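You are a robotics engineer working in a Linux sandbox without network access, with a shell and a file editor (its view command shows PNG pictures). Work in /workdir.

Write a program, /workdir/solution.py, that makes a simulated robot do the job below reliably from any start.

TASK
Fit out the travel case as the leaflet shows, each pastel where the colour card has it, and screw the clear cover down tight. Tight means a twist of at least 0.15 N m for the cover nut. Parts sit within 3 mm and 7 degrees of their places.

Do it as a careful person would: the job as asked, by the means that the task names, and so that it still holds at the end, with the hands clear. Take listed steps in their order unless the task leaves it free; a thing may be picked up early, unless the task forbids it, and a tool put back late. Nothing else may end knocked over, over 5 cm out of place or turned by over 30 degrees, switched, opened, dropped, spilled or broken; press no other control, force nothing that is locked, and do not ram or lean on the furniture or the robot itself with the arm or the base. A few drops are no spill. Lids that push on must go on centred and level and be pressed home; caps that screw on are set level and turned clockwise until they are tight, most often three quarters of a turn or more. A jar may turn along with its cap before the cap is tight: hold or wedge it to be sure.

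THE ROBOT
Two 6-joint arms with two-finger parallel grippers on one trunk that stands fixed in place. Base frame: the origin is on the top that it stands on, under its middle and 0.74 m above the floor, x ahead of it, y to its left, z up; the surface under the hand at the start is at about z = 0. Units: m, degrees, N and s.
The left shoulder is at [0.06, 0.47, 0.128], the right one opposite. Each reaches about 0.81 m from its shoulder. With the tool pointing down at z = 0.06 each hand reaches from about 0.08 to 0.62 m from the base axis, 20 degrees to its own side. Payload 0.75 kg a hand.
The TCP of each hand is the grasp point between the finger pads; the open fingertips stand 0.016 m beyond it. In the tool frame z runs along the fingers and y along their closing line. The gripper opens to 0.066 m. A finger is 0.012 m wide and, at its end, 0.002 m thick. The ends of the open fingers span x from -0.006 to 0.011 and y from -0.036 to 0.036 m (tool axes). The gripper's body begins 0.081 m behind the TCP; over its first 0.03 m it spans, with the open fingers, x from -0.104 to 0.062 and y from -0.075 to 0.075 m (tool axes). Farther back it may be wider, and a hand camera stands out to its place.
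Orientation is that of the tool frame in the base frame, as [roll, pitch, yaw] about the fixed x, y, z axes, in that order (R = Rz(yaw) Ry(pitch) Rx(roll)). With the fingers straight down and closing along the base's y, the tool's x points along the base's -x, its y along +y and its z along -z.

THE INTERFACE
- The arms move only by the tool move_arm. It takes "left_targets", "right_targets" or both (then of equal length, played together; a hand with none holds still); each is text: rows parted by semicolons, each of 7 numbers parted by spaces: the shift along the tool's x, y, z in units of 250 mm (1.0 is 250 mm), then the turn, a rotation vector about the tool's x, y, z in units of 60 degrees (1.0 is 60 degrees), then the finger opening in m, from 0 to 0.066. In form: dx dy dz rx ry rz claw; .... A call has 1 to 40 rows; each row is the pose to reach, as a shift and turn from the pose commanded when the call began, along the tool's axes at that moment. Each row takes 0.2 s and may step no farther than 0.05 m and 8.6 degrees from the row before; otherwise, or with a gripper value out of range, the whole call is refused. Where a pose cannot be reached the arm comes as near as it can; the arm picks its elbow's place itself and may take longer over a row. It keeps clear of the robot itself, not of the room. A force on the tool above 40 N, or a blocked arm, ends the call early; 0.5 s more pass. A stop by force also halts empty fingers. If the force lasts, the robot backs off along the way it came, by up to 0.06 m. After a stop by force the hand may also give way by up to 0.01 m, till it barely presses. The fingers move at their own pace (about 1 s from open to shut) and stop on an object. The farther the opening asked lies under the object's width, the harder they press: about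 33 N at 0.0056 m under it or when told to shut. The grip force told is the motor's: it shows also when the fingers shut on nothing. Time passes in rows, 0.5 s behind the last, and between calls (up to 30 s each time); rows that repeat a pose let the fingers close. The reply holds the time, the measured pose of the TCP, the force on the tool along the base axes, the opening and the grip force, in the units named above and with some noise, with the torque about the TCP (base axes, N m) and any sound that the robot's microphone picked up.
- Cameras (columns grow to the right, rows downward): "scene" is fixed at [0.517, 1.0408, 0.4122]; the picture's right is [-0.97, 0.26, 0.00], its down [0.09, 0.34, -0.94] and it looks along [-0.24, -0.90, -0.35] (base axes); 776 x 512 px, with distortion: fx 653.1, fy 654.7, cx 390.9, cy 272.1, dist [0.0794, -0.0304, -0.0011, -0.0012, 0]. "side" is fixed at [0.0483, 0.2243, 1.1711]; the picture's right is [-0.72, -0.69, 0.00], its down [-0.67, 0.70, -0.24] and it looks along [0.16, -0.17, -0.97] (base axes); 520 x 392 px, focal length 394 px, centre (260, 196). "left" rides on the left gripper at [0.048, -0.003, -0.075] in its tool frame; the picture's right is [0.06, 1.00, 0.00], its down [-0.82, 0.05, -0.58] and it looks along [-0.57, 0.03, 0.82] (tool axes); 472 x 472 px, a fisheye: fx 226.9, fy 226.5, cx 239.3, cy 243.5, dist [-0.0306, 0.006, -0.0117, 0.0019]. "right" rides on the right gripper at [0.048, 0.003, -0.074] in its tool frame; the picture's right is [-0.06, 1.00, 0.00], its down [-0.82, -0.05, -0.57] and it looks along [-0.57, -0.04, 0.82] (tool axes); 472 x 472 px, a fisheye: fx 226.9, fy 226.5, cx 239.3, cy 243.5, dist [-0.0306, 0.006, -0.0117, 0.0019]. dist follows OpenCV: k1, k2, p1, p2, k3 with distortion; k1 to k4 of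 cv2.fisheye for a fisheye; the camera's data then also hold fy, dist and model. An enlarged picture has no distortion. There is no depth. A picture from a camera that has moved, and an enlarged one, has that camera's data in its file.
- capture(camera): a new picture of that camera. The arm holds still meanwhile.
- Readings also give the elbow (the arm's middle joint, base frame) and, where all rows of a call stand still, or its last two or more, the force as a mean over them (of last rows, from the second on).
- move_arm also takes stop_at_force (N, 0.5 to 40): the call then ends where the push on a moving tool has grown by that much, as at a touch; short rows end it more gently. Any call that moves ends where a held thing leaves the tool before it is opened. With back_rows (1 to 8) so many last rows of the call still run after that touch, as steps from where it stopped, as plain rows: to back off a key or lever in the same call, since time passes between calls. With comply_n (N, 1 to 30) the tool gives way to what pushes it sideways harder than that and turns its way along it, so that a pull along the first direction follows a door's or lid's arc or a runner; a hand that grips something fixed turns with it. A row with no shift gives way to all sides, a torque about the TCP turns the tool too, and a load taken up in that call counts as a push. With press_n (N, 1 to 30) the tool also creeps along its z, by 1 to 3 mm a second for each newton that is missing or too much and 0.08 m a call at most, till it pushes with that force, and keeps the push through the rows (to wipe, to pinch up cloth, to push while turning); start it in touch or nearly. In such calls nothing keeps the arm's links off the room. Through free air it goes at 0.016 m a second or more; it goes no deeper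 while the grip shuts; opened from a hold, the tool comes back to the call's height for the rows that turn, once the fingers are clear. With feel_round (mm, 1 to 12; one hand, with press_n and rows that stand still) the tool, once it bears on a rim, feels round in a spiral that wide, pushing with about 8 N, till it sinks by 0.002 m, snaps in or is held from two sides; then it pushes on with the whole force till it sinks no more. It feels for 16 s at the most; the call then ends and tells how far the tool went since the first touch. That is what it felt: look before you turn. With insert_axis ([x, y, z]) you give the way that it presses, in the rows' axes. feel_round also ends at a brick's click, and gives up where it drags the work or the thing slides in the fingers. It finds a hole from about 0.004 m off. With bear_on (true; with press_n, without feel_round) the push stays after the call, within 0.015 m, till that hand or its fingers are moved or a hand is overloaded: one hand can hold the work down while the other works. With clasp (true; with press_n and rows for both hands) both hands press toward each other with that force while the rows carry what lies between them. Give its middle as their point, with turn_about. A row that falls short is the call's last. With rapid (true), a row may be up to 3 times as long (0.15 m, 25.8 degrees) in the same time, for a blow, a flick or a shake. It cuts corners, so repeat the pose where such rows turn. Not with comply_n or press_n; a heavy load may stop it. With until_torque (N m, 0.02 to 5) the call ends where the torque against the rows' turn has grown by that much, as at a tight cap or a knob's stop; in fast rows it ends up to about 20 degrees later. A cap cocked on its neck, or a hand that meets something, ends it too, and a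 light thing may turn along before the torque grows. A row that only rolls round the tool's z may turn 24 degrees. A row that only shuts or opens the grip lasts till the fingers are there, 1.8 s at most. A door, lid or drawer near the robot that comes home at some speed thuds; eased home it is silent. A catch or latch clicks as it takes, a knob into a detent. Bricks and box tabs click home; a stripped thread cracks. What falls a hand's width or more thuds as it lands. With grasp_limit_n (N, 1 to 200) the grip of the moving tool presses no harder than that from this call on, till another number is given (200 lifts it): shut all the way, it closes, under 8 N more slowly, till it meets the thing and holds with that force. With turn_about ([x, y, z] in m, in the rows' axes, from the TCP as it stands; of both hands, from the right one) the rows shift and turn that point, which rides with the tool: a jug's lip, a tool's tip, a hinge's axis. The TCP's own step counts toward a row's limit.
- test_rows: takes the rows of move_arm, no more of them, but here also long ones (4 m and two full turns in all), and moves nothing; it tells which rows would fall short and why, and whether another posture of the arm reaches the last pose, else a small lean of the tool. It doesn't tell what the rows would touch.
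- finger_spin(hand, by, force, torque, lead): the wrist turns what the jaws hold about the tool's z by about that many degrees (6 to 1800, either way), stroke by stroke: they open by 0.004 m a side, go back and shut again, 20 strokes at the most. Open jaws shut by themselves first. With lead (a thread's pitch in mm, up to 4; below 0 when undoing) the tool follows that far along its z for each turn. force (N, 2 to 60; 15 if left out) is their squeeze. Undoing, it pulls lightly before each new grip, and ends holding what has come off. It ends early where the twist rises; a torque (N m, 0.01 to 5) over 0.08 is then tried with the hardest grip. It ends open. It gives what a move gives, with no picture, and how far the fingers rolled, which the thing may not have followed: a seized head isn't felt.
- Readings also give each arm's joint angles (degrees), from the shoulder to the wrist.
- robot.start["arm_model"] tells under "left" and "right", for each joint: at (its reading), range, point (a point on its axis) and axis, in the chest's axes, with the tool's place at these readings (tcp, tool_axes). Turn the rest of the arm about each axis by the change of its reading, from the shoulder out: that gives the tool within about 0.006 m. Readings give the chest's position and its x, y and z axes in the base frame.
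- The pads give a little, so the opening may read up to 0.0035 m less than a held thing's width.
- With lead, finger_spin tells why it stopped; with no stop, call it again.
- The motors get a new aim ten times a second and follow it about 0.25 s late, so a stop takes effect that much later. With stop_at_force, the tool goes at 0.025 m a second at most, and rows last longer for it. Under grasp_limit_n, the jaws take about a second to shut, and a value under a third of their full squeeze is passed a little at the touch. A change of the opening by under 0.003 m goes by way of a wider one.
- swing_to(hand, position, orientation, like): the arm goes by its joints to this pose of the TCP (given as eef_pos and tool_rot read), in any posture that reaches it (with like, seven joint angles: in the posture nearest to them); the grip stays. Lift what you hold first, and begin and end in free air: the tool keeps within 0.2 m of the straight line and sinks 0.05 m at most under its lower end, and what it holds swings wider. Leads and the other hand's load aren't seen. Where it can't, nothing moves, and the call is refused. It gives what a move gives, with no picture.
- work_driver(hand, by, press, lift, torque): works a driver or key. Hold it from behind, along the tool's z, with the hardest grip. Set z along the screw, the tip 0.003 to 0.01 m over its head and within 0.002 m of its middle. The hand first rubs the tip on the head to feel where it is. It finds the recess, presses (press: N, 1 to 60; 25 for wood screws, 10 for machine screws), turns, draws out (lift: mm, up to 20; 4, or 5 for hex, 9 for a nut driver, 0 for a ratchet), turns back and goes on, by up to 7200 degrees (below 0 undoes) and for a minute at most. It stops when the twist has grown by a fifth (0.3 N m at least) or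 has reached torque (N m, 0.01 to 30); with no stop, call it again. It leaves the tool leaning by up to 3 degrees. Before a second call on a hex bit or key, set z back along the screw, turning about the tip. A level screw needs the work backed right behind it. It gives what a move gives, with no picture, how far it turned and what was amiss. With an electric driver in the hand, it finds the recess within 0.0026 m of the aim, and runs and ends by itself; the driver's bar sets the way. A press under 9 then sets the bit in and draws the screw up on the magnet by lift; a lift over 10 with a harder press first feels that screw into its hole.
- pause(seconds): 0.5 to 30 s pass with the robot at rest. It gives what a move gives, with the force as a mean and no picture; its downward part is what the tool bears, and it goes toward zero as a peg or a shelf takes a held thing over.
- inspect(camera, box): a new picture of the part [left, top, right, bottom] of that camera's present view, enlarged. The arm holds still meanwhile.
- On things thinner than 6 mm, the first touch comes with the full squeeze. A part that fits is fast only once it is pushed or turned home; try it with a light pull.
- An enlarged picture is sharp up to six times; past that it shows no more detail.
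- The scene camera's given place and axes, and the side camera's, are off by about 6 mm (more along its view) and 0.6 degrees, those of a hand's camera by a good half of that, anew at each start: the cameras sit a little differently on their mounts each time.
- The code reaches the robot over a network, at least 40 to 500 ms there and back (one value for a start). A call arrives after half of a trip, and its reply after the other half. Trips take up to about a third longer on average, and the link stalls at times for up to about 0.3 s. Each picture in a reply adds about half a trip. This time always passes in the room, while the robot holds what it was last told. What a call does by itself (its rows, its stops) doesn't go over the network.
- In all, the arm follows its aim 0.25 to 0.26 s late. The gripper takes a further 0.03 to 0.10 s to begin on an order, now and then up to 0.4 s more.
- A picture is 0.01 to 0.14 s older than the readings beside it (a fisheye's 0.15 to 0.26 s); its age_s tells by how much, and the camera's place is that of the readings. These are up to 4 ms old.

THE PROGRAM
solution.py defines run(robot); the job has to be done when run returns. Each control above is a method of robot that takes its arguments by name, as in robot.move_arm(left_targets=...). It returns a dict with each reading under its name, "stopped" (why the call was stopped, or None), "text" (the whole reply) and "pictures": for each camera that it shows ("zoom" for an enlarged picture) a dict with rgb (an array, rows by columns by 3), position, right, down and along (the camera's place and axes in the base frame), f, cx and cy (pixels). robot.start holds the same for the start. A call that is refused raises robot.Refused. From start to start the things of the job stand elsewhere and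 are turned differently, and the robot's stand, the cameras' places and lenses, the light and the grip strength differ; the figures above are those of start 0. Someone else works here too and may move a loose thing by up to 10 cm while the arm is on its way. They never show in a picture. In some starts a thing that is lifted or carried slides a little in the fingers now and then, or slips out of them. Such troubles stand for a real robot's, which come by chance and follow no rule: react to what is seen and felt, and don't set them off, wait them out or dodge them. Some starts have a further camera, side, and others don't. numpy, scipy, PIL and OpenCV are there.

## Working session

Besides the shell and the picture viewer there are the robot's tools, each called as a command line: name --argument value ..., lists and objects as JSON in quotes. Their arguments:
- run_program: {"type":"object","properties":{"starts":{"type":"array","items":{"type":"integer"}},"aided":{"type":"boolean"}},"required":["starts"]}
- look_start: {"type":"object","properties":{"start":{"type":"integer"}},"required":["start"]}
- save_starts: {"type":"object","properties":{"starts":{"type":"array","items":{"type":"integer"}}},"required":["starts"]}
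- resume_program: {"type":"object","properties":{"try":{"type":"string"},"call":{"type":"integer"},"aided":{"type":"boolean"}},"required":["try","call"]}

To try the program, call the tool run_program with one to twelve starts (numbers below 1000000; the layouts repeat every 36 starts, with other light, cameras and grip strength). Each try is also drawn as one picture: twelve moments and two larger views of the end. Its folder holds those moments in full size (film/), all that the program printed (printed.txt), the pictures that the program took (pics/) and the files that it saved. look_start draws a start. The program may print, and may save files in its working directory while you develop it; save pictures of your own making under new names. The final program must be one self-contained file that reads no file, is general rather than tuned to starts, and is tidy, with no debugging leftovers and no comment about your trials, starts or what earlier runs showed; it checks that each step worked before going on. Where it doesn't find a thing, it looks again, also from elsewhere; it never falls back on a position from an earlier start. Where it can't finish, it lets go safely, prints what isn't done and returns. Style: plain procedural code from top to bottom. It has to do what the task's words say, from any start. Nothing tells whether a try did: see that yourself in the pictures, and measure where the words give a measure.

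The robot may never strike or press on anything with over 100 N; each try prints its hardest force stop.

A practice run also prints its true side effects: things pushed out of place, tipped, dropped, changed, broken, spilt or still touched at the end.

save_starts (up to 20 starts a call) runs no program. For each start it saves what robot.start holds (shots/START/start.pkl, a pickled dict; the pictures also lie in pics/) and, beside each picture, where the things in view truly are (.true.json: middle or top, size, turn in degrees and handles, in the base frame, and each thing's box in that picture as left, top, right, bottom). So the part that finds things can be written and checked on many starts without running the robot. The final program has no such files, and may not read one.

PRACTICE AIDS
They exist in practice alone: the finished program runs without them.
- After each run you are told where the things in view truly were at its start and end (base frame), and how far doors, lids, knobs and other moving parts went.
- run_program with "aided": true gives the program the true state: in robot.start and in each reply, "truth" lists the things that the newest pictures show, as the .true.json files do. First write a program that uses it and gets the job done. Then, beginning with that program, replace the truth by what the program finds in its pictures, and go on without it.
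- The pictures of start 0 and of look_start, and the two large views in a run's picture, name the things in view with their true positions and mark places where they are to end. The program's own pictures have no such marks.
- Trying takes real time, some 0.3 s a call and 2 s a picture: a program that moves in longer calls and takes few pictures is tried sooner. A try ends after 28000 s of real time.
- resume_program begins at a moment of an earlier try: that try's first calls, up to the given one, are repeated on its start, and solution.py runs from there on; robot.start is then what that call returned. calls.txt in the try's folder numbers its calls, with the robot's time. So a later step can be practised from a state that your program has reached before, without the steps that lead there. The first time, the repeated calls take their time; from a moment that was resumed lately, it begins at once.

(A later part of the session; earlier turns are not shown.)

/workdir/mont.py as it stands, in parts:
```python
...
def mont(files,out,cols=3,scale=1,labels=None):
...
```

```bash
cd /workdir && ls && cat devlib.py && cat kin.py
```

```text
V.pkl
V2.pkl
V3.pkl
ba1.py
ba2.py
ba3.py
devlib.py
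err.py
exp.py
exphead.py
fing.py
kin.py
mont.py
pics
plot.py
runs
shots
solution.py
start0
stats.py
v
vis0.py
import time, pickle, numpy as np
from scipy.spatial.transform import Rotation as Rot
def pose(p,R):
    T=np.eye(4);T[:3,:3]=R;T[:3,3]=p;return T
def rot(axis,deg): return Rot.from_euler(axis,deg,degrees=True).as_matrix()
DOWN=np.diag([-1.,1,-1])
def down(x,y,z,yaw=0,lean=0,roll=0): return pose([x,y,z],rot('z',yaw)@DOWN@rot('y',lean)@rot('x',roll))
def read(r,h): return pose(r[h+'_eef_pos'],rot('xyz',r[h+'_tool_rot']))
S={'cmd':{},'grip':{'left':.066,'right':.066},'log':[]}
def swing(robot,h,T):
    r=robot.swing_to(hand=h,position=[float(v) for v in T[:3,3]],orientation=[float(v) for v in Rot.from_matrix(T[:3,:3]).as_euler('xyz',degrees=True)])
    S['cmd'][h]=T;S['r']=r;S['log'].append(('swing',h,T,r));return r
def send(robot,h,Ts,grip=None,**kw):
    if grip is not None:S['grip'][h]=grip
    for i in range(0,len(Ts),40):
        rows=[]
        for T in Ts[i:i+40]:
            D=np.linalg.inv(S['cmd'][h])@T
            rows.append(' '.join('%.6f'%v for v in (*D[:3,3]/.25,*Rot.from_matrix(D[:3,:3]).as_rotvec(degrees=True)/60,S['grip'][h])))
        r=robot.move_arm(**{h+'_targets':';'.join(rows)},**kw)
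        S['cmd'][h]=T;S['r']=r;S['log'].append(('move',h,T,r))
        if r['stopped']: print('STOP',r['stopped']);break
    return r
def line(A,B,step=.04,turn=8):
    w=Rot.from_matrix(A[:3,:3].T@B[:3,:3]).as_rotvec()
    n=int(max(1,np.ceil(np.linalg.norm(B[:3,3]-A[:3,3])/step),np.ceil(np.degrees(np.linalg.norm(w))/turn)))
    return [pose(A[:3,3]+(B[:3,3]-A[:3,3])*k/n,A[:3,:3]@Rot.from_rotvec(w*k/n).as_matrix()) for k in range(1,n+1)]
def go(robot,h,T,grip=None,step=.04,hold=1,**kw): return send(robot,h,line(S['cmd'][h],T,step)+[T]*hold,grip,**kw)
def snap(robot,c,box=None):
    p=robot.capture(camera=c)['pictures'][c] if box is None else robot.inspect(camera=c,box=box)['pictures']['zoom']
    S['log'].append(('pic',c,p,S.get('r'),dict(S['cmd'])));return p
def save(n): pickle.dump(S['log'],open(n,'wb'))
from vis0 import *
J6=[0,1,3,4,5,6]
def model(st,h):
    m=st['arm_model'][h];c=np.array([0,0,.128])
    U,_,V=np.linalg.svd(np.array(m['tool_axes']).T)
    return dict(q=np.radians(m['at'])[J6],p=np.array(m['point'])[J6]+c,a=np.array(m['axis'])[J6],T=pose(m['tcp']+c,U@V))
def fk(m,q,jac=False):
    T=np.eye(4);P=[];A=[]
    for p,a,d in zip(m['p'],m['a'],q-m['q']):
        P.append(tf(T,p));A.append(T[:3,:3]@a)
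        R=cv2.Rodrigues(a*d)[0];T=T@pose(p-R@p,R)
    T=T@m['T']
    if jac: return T,np.vstack([np.cross(A,T[:3,3]-P).T,np.array(A).T]),np.array(P),np.array(A)
    return T
def diff(A,B): return np.r_[A[:3,3]-B[:3,3],Rot.from_matrix(A[:3,:3]@B[:3,:3].T).as_rotvec()]
def ik(m,T,q):
    for i in range(8):
        F,J,_,_=fk(m,q,True);q=q+np.linalg.solve(J,diff(T,F))
    return q
U=np.array([1e3]*3+[57.3]*3)
```

```bash
cd /workdir && cat vis0.py && cat fing.py && cat mont.py && cat plot.py && cat exphead.py && cat exp.py
```

```text
import numpy as np, cv2, pickle
from scipy.spatial.transform import Rotation as Rot
from scipy import ndimage as ndi
from devlib import pose,rot,read
inv=np.linalg.inv
def camT(p):
    U,_,V=np.linalg.svd(np.column_stack([p['right'],p['down'],p['along']]));return pose(p['position'],U@V)
def tf(T,P): return np.asarray(P)@T[:3,:3].T+T[:3,3]
def proj(p,P):
    x,y,z=P[...,0],P[...,1],P[...,2]
    if p.get('model')=='fisheye':
        r=np.hypot(x,y)+1e-12;t=np.minimum(np.arctan2(r,z),1.45);k=p['dist'];t2=t*t
        s=t*(1+t2*(k[0]+t2*(k[1]+t2*(k[2]+t2*k[3]))))/r
    else: s=1/np.maximum(z,1e-4)
    return np.stack([p['f']*x*s+p['cx']-.5,p.get('fy',p['f'])*y*s+p['cy']-.5],-1)
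def twist(x): return pose(x[:3],Rot.from_rotvec(x[3:6]).as_matrix())
def box_edges(B,step):
    """returns (box index, weights lo/hi), axis, free dir"""
    out=[]
    lo,hi,mat=B[:,0:6:2],B[:,1:6:2],B[:,6]
    for i in range(len(B)):
        if mat[i]==0: continue
        for k in range(3):
            a,b=(k+1)%3,(k+2)%3
            n=int((hi[i,k]-lo[i,k])/step+.3)
            for sa in (0,1):
                for sb in (0,1):
                    for t in (np.arange(n)+.5)/max(n,1):
                        w=np.zeros(3);w[k]=t;w[a]=sa;w[b]=sb
                        P=lo[i]+w*(hi[i]-lo[i]);Q=np.zeros((4,3));Q[:,a]=[1,1,-1,-1];Q[:,b]=[1,-1,-1,1]
                        X=P+Q*1e-5
                        ins=((X[:,None]>lo)&(X[:,None]<hi)).all(2);occ=ins.any(1);m={mat[j] for j in ins.argmax(1)[occ]}
                        if occ.sum()==1 or (occ.sum() in(2,3) and len(m)>1): out.append((i,*w,k,*Q[~occ].mean(0),occ.sum()))
    return np.array(out)
def pts(B,E):
    i=E[:,0].astype(int);return B[i,0:6:2]+E[:,1:4]*(B[i,1:6:2]-B[i,0:6:2])
def hidden(P,eye,B):
    d=eye-P;d[np.abs(d)<1e-9]=1e-9
    t0=(B[None,:,0:6:2]-P[:,None])/d[:,None];t1=(B[None,:,1:6:2]-P[:,None])/d[:,None]
    a=np.minimum(t0,t1).max(2);b=np.maximum(t0,t1).min(2)
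    return ((a<b)&(b>0)&(a<1)).any(1)
def search(img,uv,n,r):
    s=np.arange(-r-1,r+1.01,.5);t=np.stack([-n[:,1],n[:,0]],1)
    prof=0
    for o in (-1.5,-.5,.5,1.5):
        X=(uv[:,None]+n[:,None]*s[None,:,None]+o*t[:,None]).astype(np.float32)
        prof=prof+cv2.remap(img,X[...,0],X[...,1],cv2.INTER_CUBIC)/4
    g=np.linalg.norm(prof[:,2:]-prof[:,:-2],axis=2);s=s[1:-1]
    pk=(g[:,1:-1]>=g[:,2:])&(g[:,1:-1]>g[:,:-2])
    sc=g[:,1:-1]*pk*np.exp(-.5*(s[1:-1]/r)**2)
    k=sc.argmax(1)+1;i=np.arange(len(k));a,b,c=g[i,k-1],g[i,k],g[i,k+1]
    return s[k]+.25*(a-c)/np.minimum(a-2*b+c,-1e-6),b*pk[i,k-1]
def match(p,img,T,B,E,r,free):
    P=pts(B,E);Ti=inv(T);D=np.eye(3)[E[:,4].astype(int)]
    uv=proj(p,tf(Ti,P));t=proj(p,tf(Ti,P+D*1e-4))-uv;L=np.linalg.norm(t,axis=1)+1e-9;n=np.stack([-t[:,1],t[:,0]],1)/L[:,None]
    h,w=free.shape;u=np.clip(uv.round().astype(int),0,[w-1,h-1])
    ok=free[u[:,1],u[:,0]]>r+2
    ok[ok]=~hidden((P+E[:,5:8]*2e-5)[ok],T[:3,3],B)
    idx=np.nonzero(ok)[0]
    d,g=search(img,uv[idx],n[idx],r)
    k=g>2.5
    return idx[k],(uv[idx]+n[idx]*d[:,None])[k],n[idx][k],g[k]
def fit(p,img,T,B,E,free,radii):
    for r in radii:
        idx,m,n,g=match(p,img,T,B,E,r,free);P=pts(B,E)[idx]
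        for it in range(4):
            f=lambda x:((proj(p,tf(inv(T@twist(x)),P))-m)*n).sum(1)
            e=f(np.zeros(6));J=np.stack([(f(v*1e-6)-e)/1e-6 for v in np.eye(6)],1)
            w=np.minimum(g/12,1)/(1+(e/(r*.25))**2)
            T=T@twist(-np.linalg.solve(J.T@(J*w[:,None])+np.eye(6),J.T@(w*e)))
    return T,np.median(np.abs(e)),len(e)
def draw(p,T,B,E,z=2):
    im=cv2.resize(p['rgb'],None,fx=z,fy=z,interpolation=cv2.INTER_CUBIC);P=pts(B,E)
    ok=~hidden(P+E[:,5:8]*2e-5,T[:3,3],B)
    for u in (proj(p,tf(inv(T),P[ok]))+.5)*z:
        if 0<=u[0]<im.shape[1] and 0<=u[1]<im.shape[0]: im[int(u[1]),int(u[0])]=(0,255,0)
    return im
G=dict(a=68.5,b=147.5,H=28,ia=58.5,ib=129,F=15,sy=65.5,sw=3.3,sa=64,px=36,pa=10.5,pb=24.5,py0=32.7,py1=98,PF=9,FL=5,ca=80,cb=159,CH=10,cg=1,cc=118,rx=-150,ry=0,ra=42,rb=35,RH=12,dt=2.5,dl=63,DH=26.6,dp=34)
def case(g,rack=True):
    globals().update({'_'+k:v for k,v in g.items()})
    B=[(-1000,1000,-1000,1000,-10,0,0),(-_a,_a,-_b,_b,0,_FL,1)]
    ys=[-_ib,-_sy-_sw,-_sy+_sw,-_sw,_sw,_sy-_sw,_sy+_sw,_ib]
    for s in (1,-1):
        B+=[(-_a,_a,*sorted((s*_ib,s*_b)),_FL,_H,1),(*sorted((s*_sa,s*_a)),-_ib,_ib,_FL,_H,1)]
        B+=[(*sorted((s*_ia,s*_sa)),ys[2*k],ys[2*k+1],_FL,_H,1) for k in range(4)]
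        B+=[(-_ca,_ca,*sorted((s*(_b+_cg),s*_cb)),0,_CH,3),(-_ca,-_a-_cg,*sorted((s*(_b+_cg),s*_cc)),0,_CH,3)]
    B+=[(_a+_cg,_ca,-_b-_cg,_b+_cg,0,_CH,3)]
    xs=[-_ia,-_px-_pa,-_px+_pa,-_pa,_pa,_px-_pa,_px+_pa,_ia]
    for k,y in enumerate((-_py1,-_py0,_py0,_py1)):
        B+=[(-_ia,_ia,ys[2*k],y-_pb,_FL,_F,2),(-_ia,_ia,y+_pb,ys[2*k+1],_FL,_F,2),(-_ia,_ia,y-_pb,y+_pb,_FL,_PF,2)]
        B+=[(xs[2*j],xs[2*j+1],y-_pb,y+_pb,_PF,_F,2) for j in range(4)]
    if rack:
        B+=[(_rx+k*_dp-_dt,_rx+k*_dp+_dt,_ry-_dl,_ry+_dl,4,_DH,4) for k in(-1,0,1)]
        B+=[(_rx-_ra,_rx+_ra,_ry-_rb,_ry+_rb,0,_RH,1)]
    B=np.array(B,float);B[:,:6]/=1000;return B
def freemask(m):
    m=m.astype(np.uint8).copy();m[0]=m[-1]=0;m[:,0]=m[:,-1]=0
    return cv2.distanceTransform(m,cv2.DIST_L2,3)
def coarse(p,T,free,span=7):
    img=cv2.GaussianBlur(p['rgb'][...,2].astype(np.float32),(0,0),2)
    X,Y=np.meshgrid(np.arange(-.21,.101,.006),np.arange(-.18,.181,.006));X=X.ravel();Y=Y.ravel()
    c=(abs(X)<.075)&(abs(Y)<.155);r=(abs(X+.15)<.042)&(abs(Y)<.04);k=(X>-.1)|(abs(Y)<.09)
    P=np.stack([X,Y,c*.02+r*.012],1)[k];v=-(c|r)[k].astype(float)
    def sc(T):
        u=np.clip(proj(p,tf(inv(T),P)).round().astype(int),0,np.array(img.shape[::-1])-1);ok=free[u[:,1],u[:,0]]>2
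        return np.corrcoef(img[u[ok,1],u[ok,0]],v[ok])[0,1] if ok.sum()>50 else -1
    from scipy.optimize import minimize
    c=[T@twist(np.radians([0,0,0,a,b,0])) for a in np.linspace(-span,span,11) for b in np.linspace(-span,span,11)]
    T=max(c,key=sc);s=np.array([.005,.005,.005,.03,.03,.03])*[1,1,1,span/7,span/7,1]
    r=minimize(lambda x:-sc(T@twist(x*s))+.002*x@x,np.zeros(6),method='Nelder-Mead',options=dict(initial_simplex=np.vstack([np.zeros(6),np.eye(6)]),maxfev=300))
    return T@twist(r.x*s),-r.fun
G=dict(a=68.5,b=147.5,H=30,ia=59.5,ib=129.5,F=16,sy=66.2,sw=3.1,sa=63.6,px=34,pa=9.7,pb=23.8,py0=33.1,py1=99.3,PF=10,FL=7,ca=81.6,cb=160.9,CH=10,cg=1.3,cc=119,rx=-155,ry=0,ra=44,rb=35,RH=12,dt=2.5,dl=63,DH=26.6,dp=34)
def ba(V,g,keys,radii):
  for r in radii:
    B=case(g);E=box_edges(B,.004);E=E[pts(B,E)[:,2]>.001];dB=[case({**g,k:g[k]+.001}) for k in keys]
    S=np.eye(len(keys))*1.;s=np.zeros(len(keys));st=[]
    for v in V:
        rr=r*(1 if v['cam'] in('left','right') else 2)
        idx,m,n,gr=match(v['p'],v['img'],v['T'],B,E,rr,v['free'])
        f=lambda x,B:((proj(v['p'],tf(inv(v['T']@twist(x)),pts(B,E[idx])))-m)*n).sum(1)
        z=np.zeros(6);e=f(z,B);J=np.stack([(f(k*1e-6,B)-e)/1e-6 for k in np.eye(6)],1);Jg=np.stack([(f(z,d)-e)/.001 for d in dB],1)
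        w=np.minimum(gr/12,1)/(1+(e/(rr*.25))**2);v['e']=np.median(abs(e))
        A=inv(J.T@(J*w[:,None])+np.eye(6));C=J.T@(Jg*w[:,None]);bb=J.T@(w*e)
        S+=Jg.T@(Jg*w[:,None])-C.T@A@C;s+=Jg.T@(w*e)-C.T@A@bb;st.append((A,C,bb))
    d=-np.linalg.solve(S,s)
    for k,x in zip(keys,d): g[k]+=x
    for v,(A,C,bb) in zip(V,st): v['T']=v['T']@twist(-A@(bb+C@d))
  print(np.mean([v['e'] for v in V]),{k:round(float(x),2) for k,x in g.items()})
  return g
from kin import *
from scipy.optimize import least_squares
from scipy.sparse import lil_matrix
from mont import mont
np.set_printoptions(precision=2,suppress=True,linewidth=200)
sets=[];Xs={'left':[],'right':[]}
for s in range(36):
    st=pickle.load(open(f'shots/{s}/start.pkl','rb'))
    for h in Xs:
        Xs[h].append(inv(read(st,h))@camT(st['pictures'][h]));v=[(st['pictures'][h],st[h+'_grip_width'])]
        if s in(8,15,18,31,34,9):
            L=[l for l in pickle.load(open(f'runs/011_start{s}/log.pkl','rb')) if l[0]=='pic' and l[1]==h][12:15];v=[(l[2],l[3][h+'_grip_width']) for l in L]
        if s in(1,2):
            L=[l for l in pickle.load(open(f'runs/006_start{s}/log.pkl','rb')) if l[0]=='pic' and l[1]==h][24:28];v=[(l[2],l[3][h+'_grip_width']) for l in L]
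        sets.append((s,h,v))
X0={h:pose(np.mean([X[:3,3] for X in v],0),Rot.from_matrix([X[:3,:3] for X in v]).mean().as_matrix()) for h,v in Xs.items()}
for h in Xs: print(h,X0[h][:3,3]*1e3,Rot.from_matrix(X0[h][:3,:3]).as_euler('xyz',degrees=True),np.std([diff(X,X0[h])*U for X in Xs[h]],0))
g0=np.array([5,1.3,17,16, 0,16, -5,0,-24,2.])
def fp(g,w):
    segs=[([g[0],g[1],16],[g[2],g[3],-14],24),([4,g[4],g[5]],[-4,g[4],g[5]],6),([g[6],g[7],16],[g[8],g[9],-26],24)]
    P=[];D=[];ok=[]
    for s in(1,-1):
        for k,(a,b,n) in enumerate(segs):
            a,b=[(np.array(p)/1e3+[0,w/2,0])*[1,s,1] for p in(a,b)]
            P+=list(a+(b-a)*np.linspace(.08,.95,n)[:,None]);D+=[(b-a)/np.linalg.norm(b-a)]*n;ok+=[k==0 or w>.025]*n
    return np.array(P)[ok],np.array(D)[ok]
x=np.r_[g0,np.zeros(6*len(sets))];sc=np.array([1e-3]*3+[np.pi/180]*3)
for r in (14,10,6,3,2):
    M=[]
    for i,(s,h,v) in enumerate(sets):
        Ti=inv(X0[h]@twist(x[10+6*i:16+6*i]*sc))
        for p,w in v:
            P,D=fp(x[:10],w);uv=proj(p,tf(Ti,P));t=proj(p,tf(Ti,P+D*1e-4))-uv;t/=np.linalg.norm(t,axis=1)[:,None];n=np.stack([-t[:,1],t[:,0]],1)
            d,g=search(cv2.GaussianBlur(p['rgb'].astype(np.float32),(0,0),.6),uv,n,r);M.append((i,h,p,w,uv+n*d[:,None],n,g>20))
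    def f(x):
        return np.concatenate([((proj(p,tf(inv(X0[h]@twist(x[10+6*i:16+6*i]*sc)),fp(x[:10],w)[0]))-m)*n).sum(1)*k for i,h,p,w,m,n,k in M]+[(x[10:].reshape(-1,6)*([.15]*3+[.3]*3)).ravel()*.5,(x[:10]-g0)*.01])
    N=len(f(x));Sp=lil_matrix((N,len(x)));o=0
    for mm in M: Sp[o:o+len(mm[4]),:10]=1;Sp[o:o+len(mm[4]),10+6*mm[0]:16+6*mm[0]]=1;o+=len(mm[4])
    for j in range(10,len(x)):Sp[o,j]=1;o+=1
    Sp[o:,:10]=1
    from scipy.optimize._numdiff import approx_derivative
    for it in range(5):
        e=f(x);J=approx_derivative(f,x,sparsity=Sp,method='2-point',abs_step=1e-4).toarray();w=1/(1+(e/(r*.15))**2);w[N-len(x):]=1
        x=x-np.linalg.solve(J.T@(J*w[:,None]),J.T@(w*e))
    print(r,np.median(abs(e)),x[:10],x[10:].reshape(-1,6).mean(0),x[10:].reshape(-1,6).std(0))
for i,(s,h,v) in enumerate(sets):
    if s in(1,2):print(s,h,x[10+6*i:16+6*i])
import sys
from PIL import Image, ImageDraw
def mont(files,out,cols=3,scale=1,labels=None):
    ims=[Image.open(f).convert('RGB') if isinstance(f,str) else (Image.fromarray(f) if not isinstance(f,Image.Image) else f) for f in files]
    w=int(max(i.width for i in ims)*scale);h=int(max(i.height for i in ims)*scale)
    rows=(len(ims)+cols-1)//cols
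    M=Image.new('RGB',(w*cols,h*rows))
    for k,i in enumerate(ims):
        i=i.resize((int(i.width*scale),int(i.height*scale)),Image.LANCZOS)
        ImageDraw.Draw(i).text((2,2),str(labels[k]) if labels else (files[k][-40:] if isinstance(files[k],str) else str(k)),fill=(255,255,0))
        M.paste(i,((k%cols)*w,(k//cols)*h))
    M.save(out)
if __name__=='__main__':
    mont(sys.argv[4:],sys.argv[1],int(sys.argv[2]),float(sys.argv[3]))
import numpy as np
from PIL import Image,ImageDraw
def panel(series,title='',w=400,h=300):
    im=Image.new('RGB',(w,h),'white');d=ImageDraw.Draw(im)
    X=np.concatenate([s[0] for s in series]);Y=np.concatenate([s[1] for s in series])
    x0,x1,y0,y1=X.min(),X.max()+1e-9,Y.min(),Y.max()+1e-9
    f=lambda x,y:(40+(x-x0)/(x1-x0)*(w-50),h-20-(y-y0)/(y1-y0)*(h-40))
    for t in np.linspace(0,1,5):
        y=y0+t*(y1-y0);x=x0+t*(x1-x0);d.line([f(x0,y),f(x1,y)],fill='#ddd');d.text((1,f(x0,y)[1]-5),'%.2f'%y,fill='black');d.text((f(x,y0)[0]-15,h-15),'%.2f'%x,fill='black')
    for s,c in zip(series,['blue','red','green','orange','purple','black']*9):
        P=[f(*p) for p in zip(s[0],s[1])]
        if len(s)<3:d.line(P,fill=c)
        for p in P:d.ellipse([p[0]-1,p[1]-1,p[0]+1,p[1]+1],fill=c)
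    d.text((60,3),title,fill='black');return im
import cv2
inv=np.linalg.inv
def tf(T,P): return np.asarray(P)@T[:3,:3].T+T[:3,3]
J6=[0,1,3,4,5,6]
def model(st,h):
    m=st['arm_model'][h];c=np.array([0,0,.128])
    U,_,V=np.linalg.svd(np.array(m['tool_axes']).T)
    return dict(q=np.radians(m['at'])[J6],p=np.array(m['point'])[J6]+c,a=np.array(m['axis'])[J6],T=pose(m['tcp']+c,U@V))
def fk(m,q,jac=False):
    T=np.eye(4);P=[];A=[]
    for p,a,d in zip(m['p'],m['a'],q-m['q']):
        P.append(tf(T,p));A.append(T[:3,:3]@a)
        R=cv2.Rodrigues(a*d)[0];T=T@pose(p-R@p,R)
    T=T@m['T']
    if jac: return T,np.vstack([np.cross(A,T[:3,3]-P).T,np.array(A).T]),np.array(P),np.array(A)
    return T
def diff(A,B): return np.r_[A[:3,3]-B[:3,3],Rot.from_matrix(A[:3,:3]@B[:3,:3].T).as_rotvec()]
def ik(m,T,q):
    for i in range(8):
        F,J,_,_=fk(m,q,True);q=q+np.linalg.solve(J,diff(T,F))
    return q
U=np.array([1e3]*3+[57.3]*3)
import cv2
inv=np.linalg.inv
def tf(T,P): return np.asarray(P)@T[:3,:3].T+T[:3,3]
J6=[0,1,3,4,5,6]
def model(st,h):
    m=st['arm_model'][h];c=np.array([0,0,.128])
    U,_,V=np.linalg.svd(np.array(m['tool_axes']).T)
    return dict(q=np.radians(m['at'])[J6],p=np.array(m['point'])[J6]+c,a=np.array(m['axis'])[J6],T=pose(m['tcp']+c,U@V))
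def fk(m,q,jac=False):
    T=np.eye(4);P=[];A=[]
    for p,a,d in zip(m['p'],m['a'],q-m['q']):
        P.append(tf(T,p));A.append(T[:3,:3]@a)
        R=cv2.Rodrigues(a*d)[0];T=T@pose(p-R@p,R)
    T=T@m['T']
    if jac: return T,np.vstack([np.cross(A,T[:3,3]-P).T,np.array(A).T]),np.array(P),np.array(A)
    return T
def diff(A,B): return np.r_[A[:3,3]-B[:3,3],Rot.from_matrix(A[:3,:3]@B[:3,:3].T).as_rotvec()]
def ik(m,T,q):
    for i in range(8):
        F,J,_,_=fk(m,q,True);q=q+np.linalg.solve(J,diff(T,F))
    return q
U=np.array([1e3]*3+[57.3]*3)
def run(robot):
  S['log'].append(('start',robot.start))
  try:
    d=[t for t in robot.start['truth'] if 'divider' in t['name']]
    cx,cy=np.mean([t['centre'] for t in d],0)[:2]+[.155,0]
    swing(robot,'right',down(.36,-.45,.23))
    swing(robot,'left',down(.36,.45,.23))
    for h,s in (('left',1),('right',-1)):
        for x,y,z,yaw in ((.36,.45,.23,0),(.50,.40,.25,0),(.45,.15,.25,0),(.30,.2,.23,0),(.26,.06,.2,-60),(.12,.17,.23,-70)):
            go(robot,h,down(x,y*s,z,yaw*s),hold=3);snap(robot,h)
        for dx,dy,z,yaw,lean in ((-.08,.06,.15,0,0),(0,.08,.12,-90,-12),(.0,.13,.10,-170,0),(.03,.18,.16,-90,10),(-.05,.05,.10,-45,-15),(-.02,.1,.11,60,0)):
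            p=np.array([cx+dx,cy+dy*s]);v=p-[.06,.47*s];n=np.linalg.norm(v);p=p-v/n*max(0,n-np.sqrt(.575**2-(z+.07)**2)+.2*np.sin(np.radians(lean)))
            go(robot,h,down(*p,z,yaw*s,lean),hold=3);snap(robot,h)
        go(robot,h,down(.33,.45*s,.2),hold=2)
        go(robot,h,down(.33,.45*s,.12),hold=2)
        for g in (.066,.033,0):
            go(robot,h,S['cmd'][h],grip=g,hold=5);snap(robot,h)
        p=robot.start['pictures']['scene']
        if p['position'][1]*s>0:
          for dyaw in (0,90):
            P=np.array([.33,.5*s,.3]);v=P-p['position'];go(robot,h,down(*P,np.degrees(np.arctan2(v[1],v[0]))+dyaw*s),grip=.02,hold=4)
            for rad,up in((.045,.005),(.22,.1)):
              v=P+[0,0,up]-p['position'];z=v@p['along'];u=v@p['right']/z*p['f']+p['cx'];w=v@p['down']/z*p['f']+p['cy'];k=rad/z*p['f']
              try: snap(robot,'scene',[max(0,int(u-k)),max(0,int(w-k*.66)),min(775,int(u+k)),int(w+k*.66)])
              except robot.Refused as e: print(e)
        go(robot,h,down(.33,.5*s,.22),hold=2)
  finally: save('log.pkl')
```

View /workdir/start0/pics/000_scene.png

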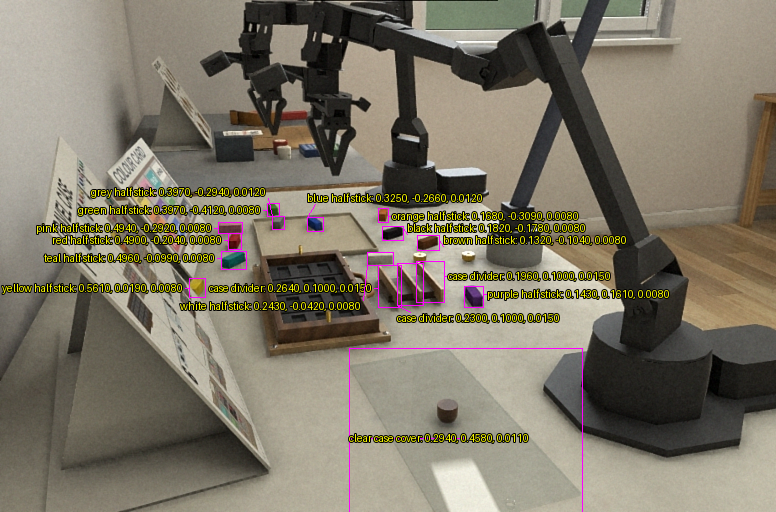

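View /workdir/start0/pics/000_side.png

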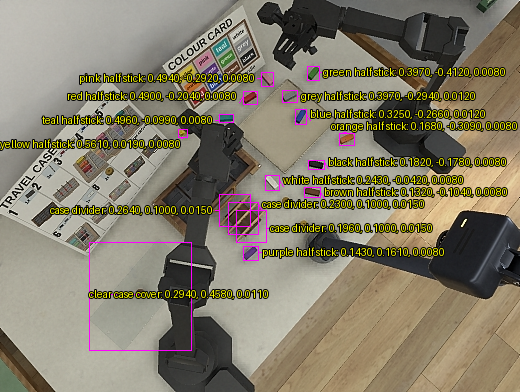

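```bash
cd /workdir && cat > /tmp/a.py <<'E'
import pickle,sys
sys.path.insert(0,'/workdir')
from mont import mont
L=pickle.load(open('runs/011_start9/log.pkl','rb'))
P=[l for l in L if l[0]=='pic']
print([(l[1],l[2]['rgb'].shape) for l in P])
mont([l[2]['rgb'] for l in P if l[1]=='left'][:15],'v/a.png',4,1)
mont([l[2]['rgb'] for l in P if l[1]=='right'][:8],'v/b.png',4,1)
print(L[0][1].keys()); print(L[0][1]['truth'][0]); print(L[0][1]['truth'][-1]); print({k:v for k,v in P[0][2].items() if k!='rgb'})
print(L[0][1]['arm_model'])
print([l for l in L if l[0]=='move'][3][3])
E
python3 /tmp/a.py
```

```text
[('left', (472, 472, 3)), ('left', (472, 472, 3)), ('left', (472, 472, 3)), ('left', (472, 472, 3)), ('left', (472, 472, 3)), ('left', (472, 472, 3)), ('left', (472, 472, 3)), ('left', (472, 472, 3)), ('left', (472, 472, 3)), ('left', (472, 472, 3)), ('left', (472, 472, 3)), ('left', (472, 472, 3)), ('left', (472, 472, 3)), ('left', (472, 472, 3)), ('left', (472, 472, 3)), ('right', (472, 472, 3)), ('right', (472, 472, 3)), ('right', (472, 472, 3)), ('right', (472, 472, 3)), ('right', (472, 472, 3)), ('right', (472, 472, 3)), ('right', (472, 472, 3)), ('right', (472, 472, 3)), ('right', (472, 472, 3)), ('right', (472, 472, 3)), ('right', (472, 472, 3)), ('right', (472, 472, 3)), ('right', (472, 472, 3)), ('right', (472, 472, 3)), ('right', (472, 472, 3)), ('scene', (513, 776, 3)), ('scene', (513, 776, 3)), ('scene', (513, 776, 3)), ('scene', (513, 776, 3))]
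dict_keys(['stopped', 'text', 't', 'left_eef_pos', 'left_tool_rot', 'left_force', 'left_torque', 'left_grip_width', 'left_grasp_force', 'left_joint angles', 'left_elbow', 'right_eef_pos', 'right_tool_rot', 'right_force', 'right_torque', 'right_grip_width', 'right_grasp_force', 'right_joint angles', 'right_elbow', 'chest position', 'chest axes', 'truth', 'pictures', 'arm_model'])
{'name': 'case divider', 'centre': [0.146, 0.1, 0.015], 'size': [0.005, 0.126, 0.022], 'yaw': 0.0, 'tilt': 0, 'foot_top_z': [0.004, 0.027]}
{'name': 'clear case cover', 'centre': [0.32, 0.363, 0.011], 'size': [0.295, 0.137, 0.022], 'yaw': -172.0, 'tilt': 0, 'foot_top_z': [0.0, 0.022]}
{'position': array([0.3144, 0.4459, 0.2996]), 'right': array([-0.0555,  0.9985,  0.0059]), 'down': array([0.831 , 0.043 , 0.5546]), 'along': array([ 0.5535,  0.0357, -0.8321]), 'f': 226.9, 'cx': 239.3, 'cy': 243.5, 'fy': 226.5, 'dist': array([-0.0306,  0.006 , -0.0117,  0.0019]), 'model': 'fisheye', 'age_s': 0.2}
{'left': {'at': [64.53, 45.98, 0.0, 20.38, 0.06, 114.31, 64.0], 'range': [[-175.0, 175.0], [-104.0, 70.0], [0.0, 0.0], [2.0, 178.0], [-175.0, 175.0], [-105.0, 126.0], [-175.0, 175.0]], 'point': [[0.06, 0.47, -0.048], [0.06, 0.47, 0.0], [0.06, 0.47, 0.0], [0.1706, 0.2379, 0.1657], [0.2494, 0.0725, 0.2459], [0.2888, -0.0102, 0.286], [0.2881, -0.0092, 0.1812]], 'axis': [[0.0, 0.0, -1.0], [0.9028, 0.4301, 0.0], [0.0, 0.0, 0.0], [0.9028, 0.4301, 0.0], [-0.394, 0.827, -0.401], [0.903, 0.4297, -0.0009], [0.0058, -0.0102, 0.9999]], 'slides': [False, False, False, False, False, False, False], 'tcp': [0.2877, -0.0082, 0.0863], 'tool_axes': [[-0.9999, 0.0088, 0.0051], [0.0089, 0.9999, 0.0101], [-0.005, 0.0102, -0.9999]]}, 'right': {'at': [36.43, -9.45, 0.0, 83.56, 0.0, 106.97, 36.22], 'range': [[-175.0, 175.0], [-104.0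, 70.0], [0.0, 0.0], [2.0, 178.0], [-175.0, 175.0], [-105.0, 126.0], [-175.0, 175.0]], 'point': [[0.06, -0.47, -0.048], [0.06, -0.47, 0.0], [0.06, -0.47, 0.0], [0.0676, -0.4644, 0.3057], [0.2224, -0.3502, 0.3605], [0.2998, -0.2931, 0.3879], [0.2982, -0.2942, 0.2832]], 'axis': [[0.0, 0.0, 1.0], [-0.5938, 0.8046, 0.0], [0.0, 0.0, 0.0], [-0.5938, 0.8046, 0.0], [0.7739, 0.5711, 0.2738], [-0.5938, 0.8046, 0.0], [-0.0151, -0.0111, -0.9998]], 'slides': [False, False, False, False, False, False, False], 'tcp': [0.2968, -0.2953, 0.1882], 'tool_axes': [[-0.9999, -0.0027, 0.0144], [-0.0029, 0.9999, -0.0111], [-0.0143, -0.0111, -0.9998]]}}
{'stopped': None, 'text': "t: 15.0\nleft_eef_pos: [0.3026, 0.199, 0.2224]\nleft_tool_rot: [178.8, -1.0, 179.8]\nleft_force: [3.7, -3.4, 2.0]\nleft_mean force: [3.66, -3.52, 1.53]\nleft_torque: [0.06, 0.02, -0.05]\nleft_grip_width: 0.0661\nleft_grasp_force: 0.0\nleft_joint angles: [48.2, 1.9, 0.0, 88.8, 0.0, 90.9, 47.9]\nleft_elbow: [0.1059, 0.4179, 0.426]\nright_eef_pos: [0.3602, -0.4494, 0.2235]\nright_tool_rot: [180.0, -1.3, -179.9]\nright_force: [2.6, -0.7, 0.8]\nright_mean force: [2.63, 0.85, 0.66]\nright_torque: [0.01, 0.03, -0.08]\nright_grip_width: 0.0661\nright_grasp_force: 0.1\nright_joint angles: [3.9, -10.2, 0.0, 102.2, 0.1, 89.3, 3.7]\nright_elbow: [0.0659, -0.47, 0.434]\nleft joints allow a turn about the tool's z of: [220.0, -120.0]\nchest position: [-0.0, 0.0, 0.1279]\nchest axes: [[1.0, 0.0, 0.0], [0.0, 1.0, 0.0], [0.0, 0.0, 1.0]]", 't': 15.0, 'left_eef_pos': [0.3026, 0.199, 0.2224], 'left_tool_rot': [178.8, -1.0, 179.8], 'left_force': [3.7, -3.4, 2.0], 'left_mean force': [3.66, -3.52, 1.53], 'left_torque': [0.06, 0.02, -0.05], 'left_grip_width': 0.0661, 'left_grasp_force': 0.0, 'left_joint angles': [48.2, 1.9, 0.0, 88.8, 0.0, 90.9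, 47.9], 'left_elbow': [0.1059, 0.4179, 0.426], 'right_eef_pos': [0.3602, -0.4494, 0.2235], 'right_tool_rot': [180.0, -1.3, -179.9], 'right_force': [2.6, -0.7, 0.8], 'right_mean force': [2.63, 0.85, 0.66], 'right_torque': [0.01, 0.03, -0.08], 'right_grip_width': 0.0661, 'right_grasp_force': 0.1, 'right_joint angles': [3.9, -10.2, 0.0, 102.2, 0.1, 89.3, 3.7], 'right_elbow': [0.0659, -0.47, 0.434], "left joints allow a turn about the tool's z of": [220.0, -120.0], 'chest position': [-0.0, 0.0, 0.1279], 'chest axes': [[1.0, 0.0, 0.0], [0.0, 1.0, 0.0], [0.0, 0.0, 1.0]], 'truth': [{'name': 'case divider', 'centre': [0.146, 0.1, 0.015], 'size': [0.005, 0.126, 0.022], 'yaw': 0.0, 'tilt': 0, 'foot_top_z': [0.004, 0.027]}, {'name': 'case divider', 'centre': [0.18, 0.1, 0.015], 'size': [0.005, 0.126, 0.022], 'yaw': 0.0, 'tilt': 0, 'foot_top_z': [0.004, 0.027]}, {'name': 'case divider', 'centre': [0.214, 0.1, 0.015], 'size': [0.005, 0.126, 0.022], 'yaw': 0.0, 'tilt': 0, 'foot_top_z': [0.004, 0.027]}, {'name': 'yellow half stick', 'centre': [0.423, -0.38, 0.008], 'size': [0.045, 0.017, 0.017], 'yaw': 153.0, 'tilt': 0, 'foot_top_z': [0.0, 0.017]}, {'name': 'orange half stick', 'centre': [0.271, -0.27, 0.012], 'size': [0.045, 0.017, 0.017], 'yaw': 103.0, 'tilt': 0, 'foot_top_z': [0.004, 0.021]}, {'name': 'red half stick', 'centre': [0.258, -0.198, 0.012], 'size': [0.045, 0.017, 0.017], 'yaw': -93.0, 'tilt': 0, 'foot_top_z': [0.004, 0.021]}, {'name': 'pink half stick', 'centre': [0.069, -0.11, 0.008], 'size': [0.045, 0.017, 0.017], 'yaw': -139.0, 'tilt': 0, 'foot_top_z': [0.0, 0.017]}, {'name': 'purple half stick', 'centre': [0.36, -0.238, 0.012], 'size': [0.045, 0.017, 0.017], 'yaw': -104.0, 'tilt': 0, 'foot_top_z': [0.004, 0.021]}, {'name': 'blue half stick', 'centre': [0.047, -0.23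, 0.008], 'size': [0.045, 0.017, 0.017], 'yaw': 40.0, 'tilt': 0, 'foot_top_z': [0.0, 0.017]}, {'name': 'teal half stick', 'centre': [0.353, -0.408, 0.008], 'size': [0.045, 0.017, 0.017], 'yaw': -80.0, 'tilt': 0, 'foot_top_z': [0.0, 0.017]}, {'name': 'green half stick', 'centre': [0.164, -0.068, 0.008], 'size': [0.045, 0.017, 0.017], 'yaw': -170.0, 'tilt': 0, 'foot_top_z': [0.0, 0.017]}, {'name': 'brown half stick', 'centre': [0.37, -0.142, 0.012], 'size': [0.045, 0.017, 0.017], 'yaw': -71.0, 'tilt': 0, 'foot_top_z': [0.004, 0.021]}, {'name': 'white half stick', 'centre': [0.282, -0.406, 0.008], 'size': [0.045, 0.017, 0.017], 'yaw': 25.0, 'tilt': 0, 'foot_top_z': [0.0, 0.017]}, {'name': 'grey half stick', 'centre': [0.464, -0.099, 0.008], 'size': [0.045, 0.017, 0.017], 'yaw': 12.0, 'tilt': 0, 'foot_top_z': [0.0, 0.017]}, {'name': 'black half stick', 'centre': [0.447, -0.19, 0.008], 'size': [0.045, 0.017, 0.017], 'yaw': 20.0, 'tilt': 0, 'foot_top_z': [0.0, 0.017]}, {'name': 'clear case cover', 'centre': [0.32, 0.363, 0.011], 'size': [0.295, 0.137, 0.022], 'yaw': -172.0, 'tilt': 0, 'foot_top_z': [0.0, 0.022]}], 'pictures': {}}
```

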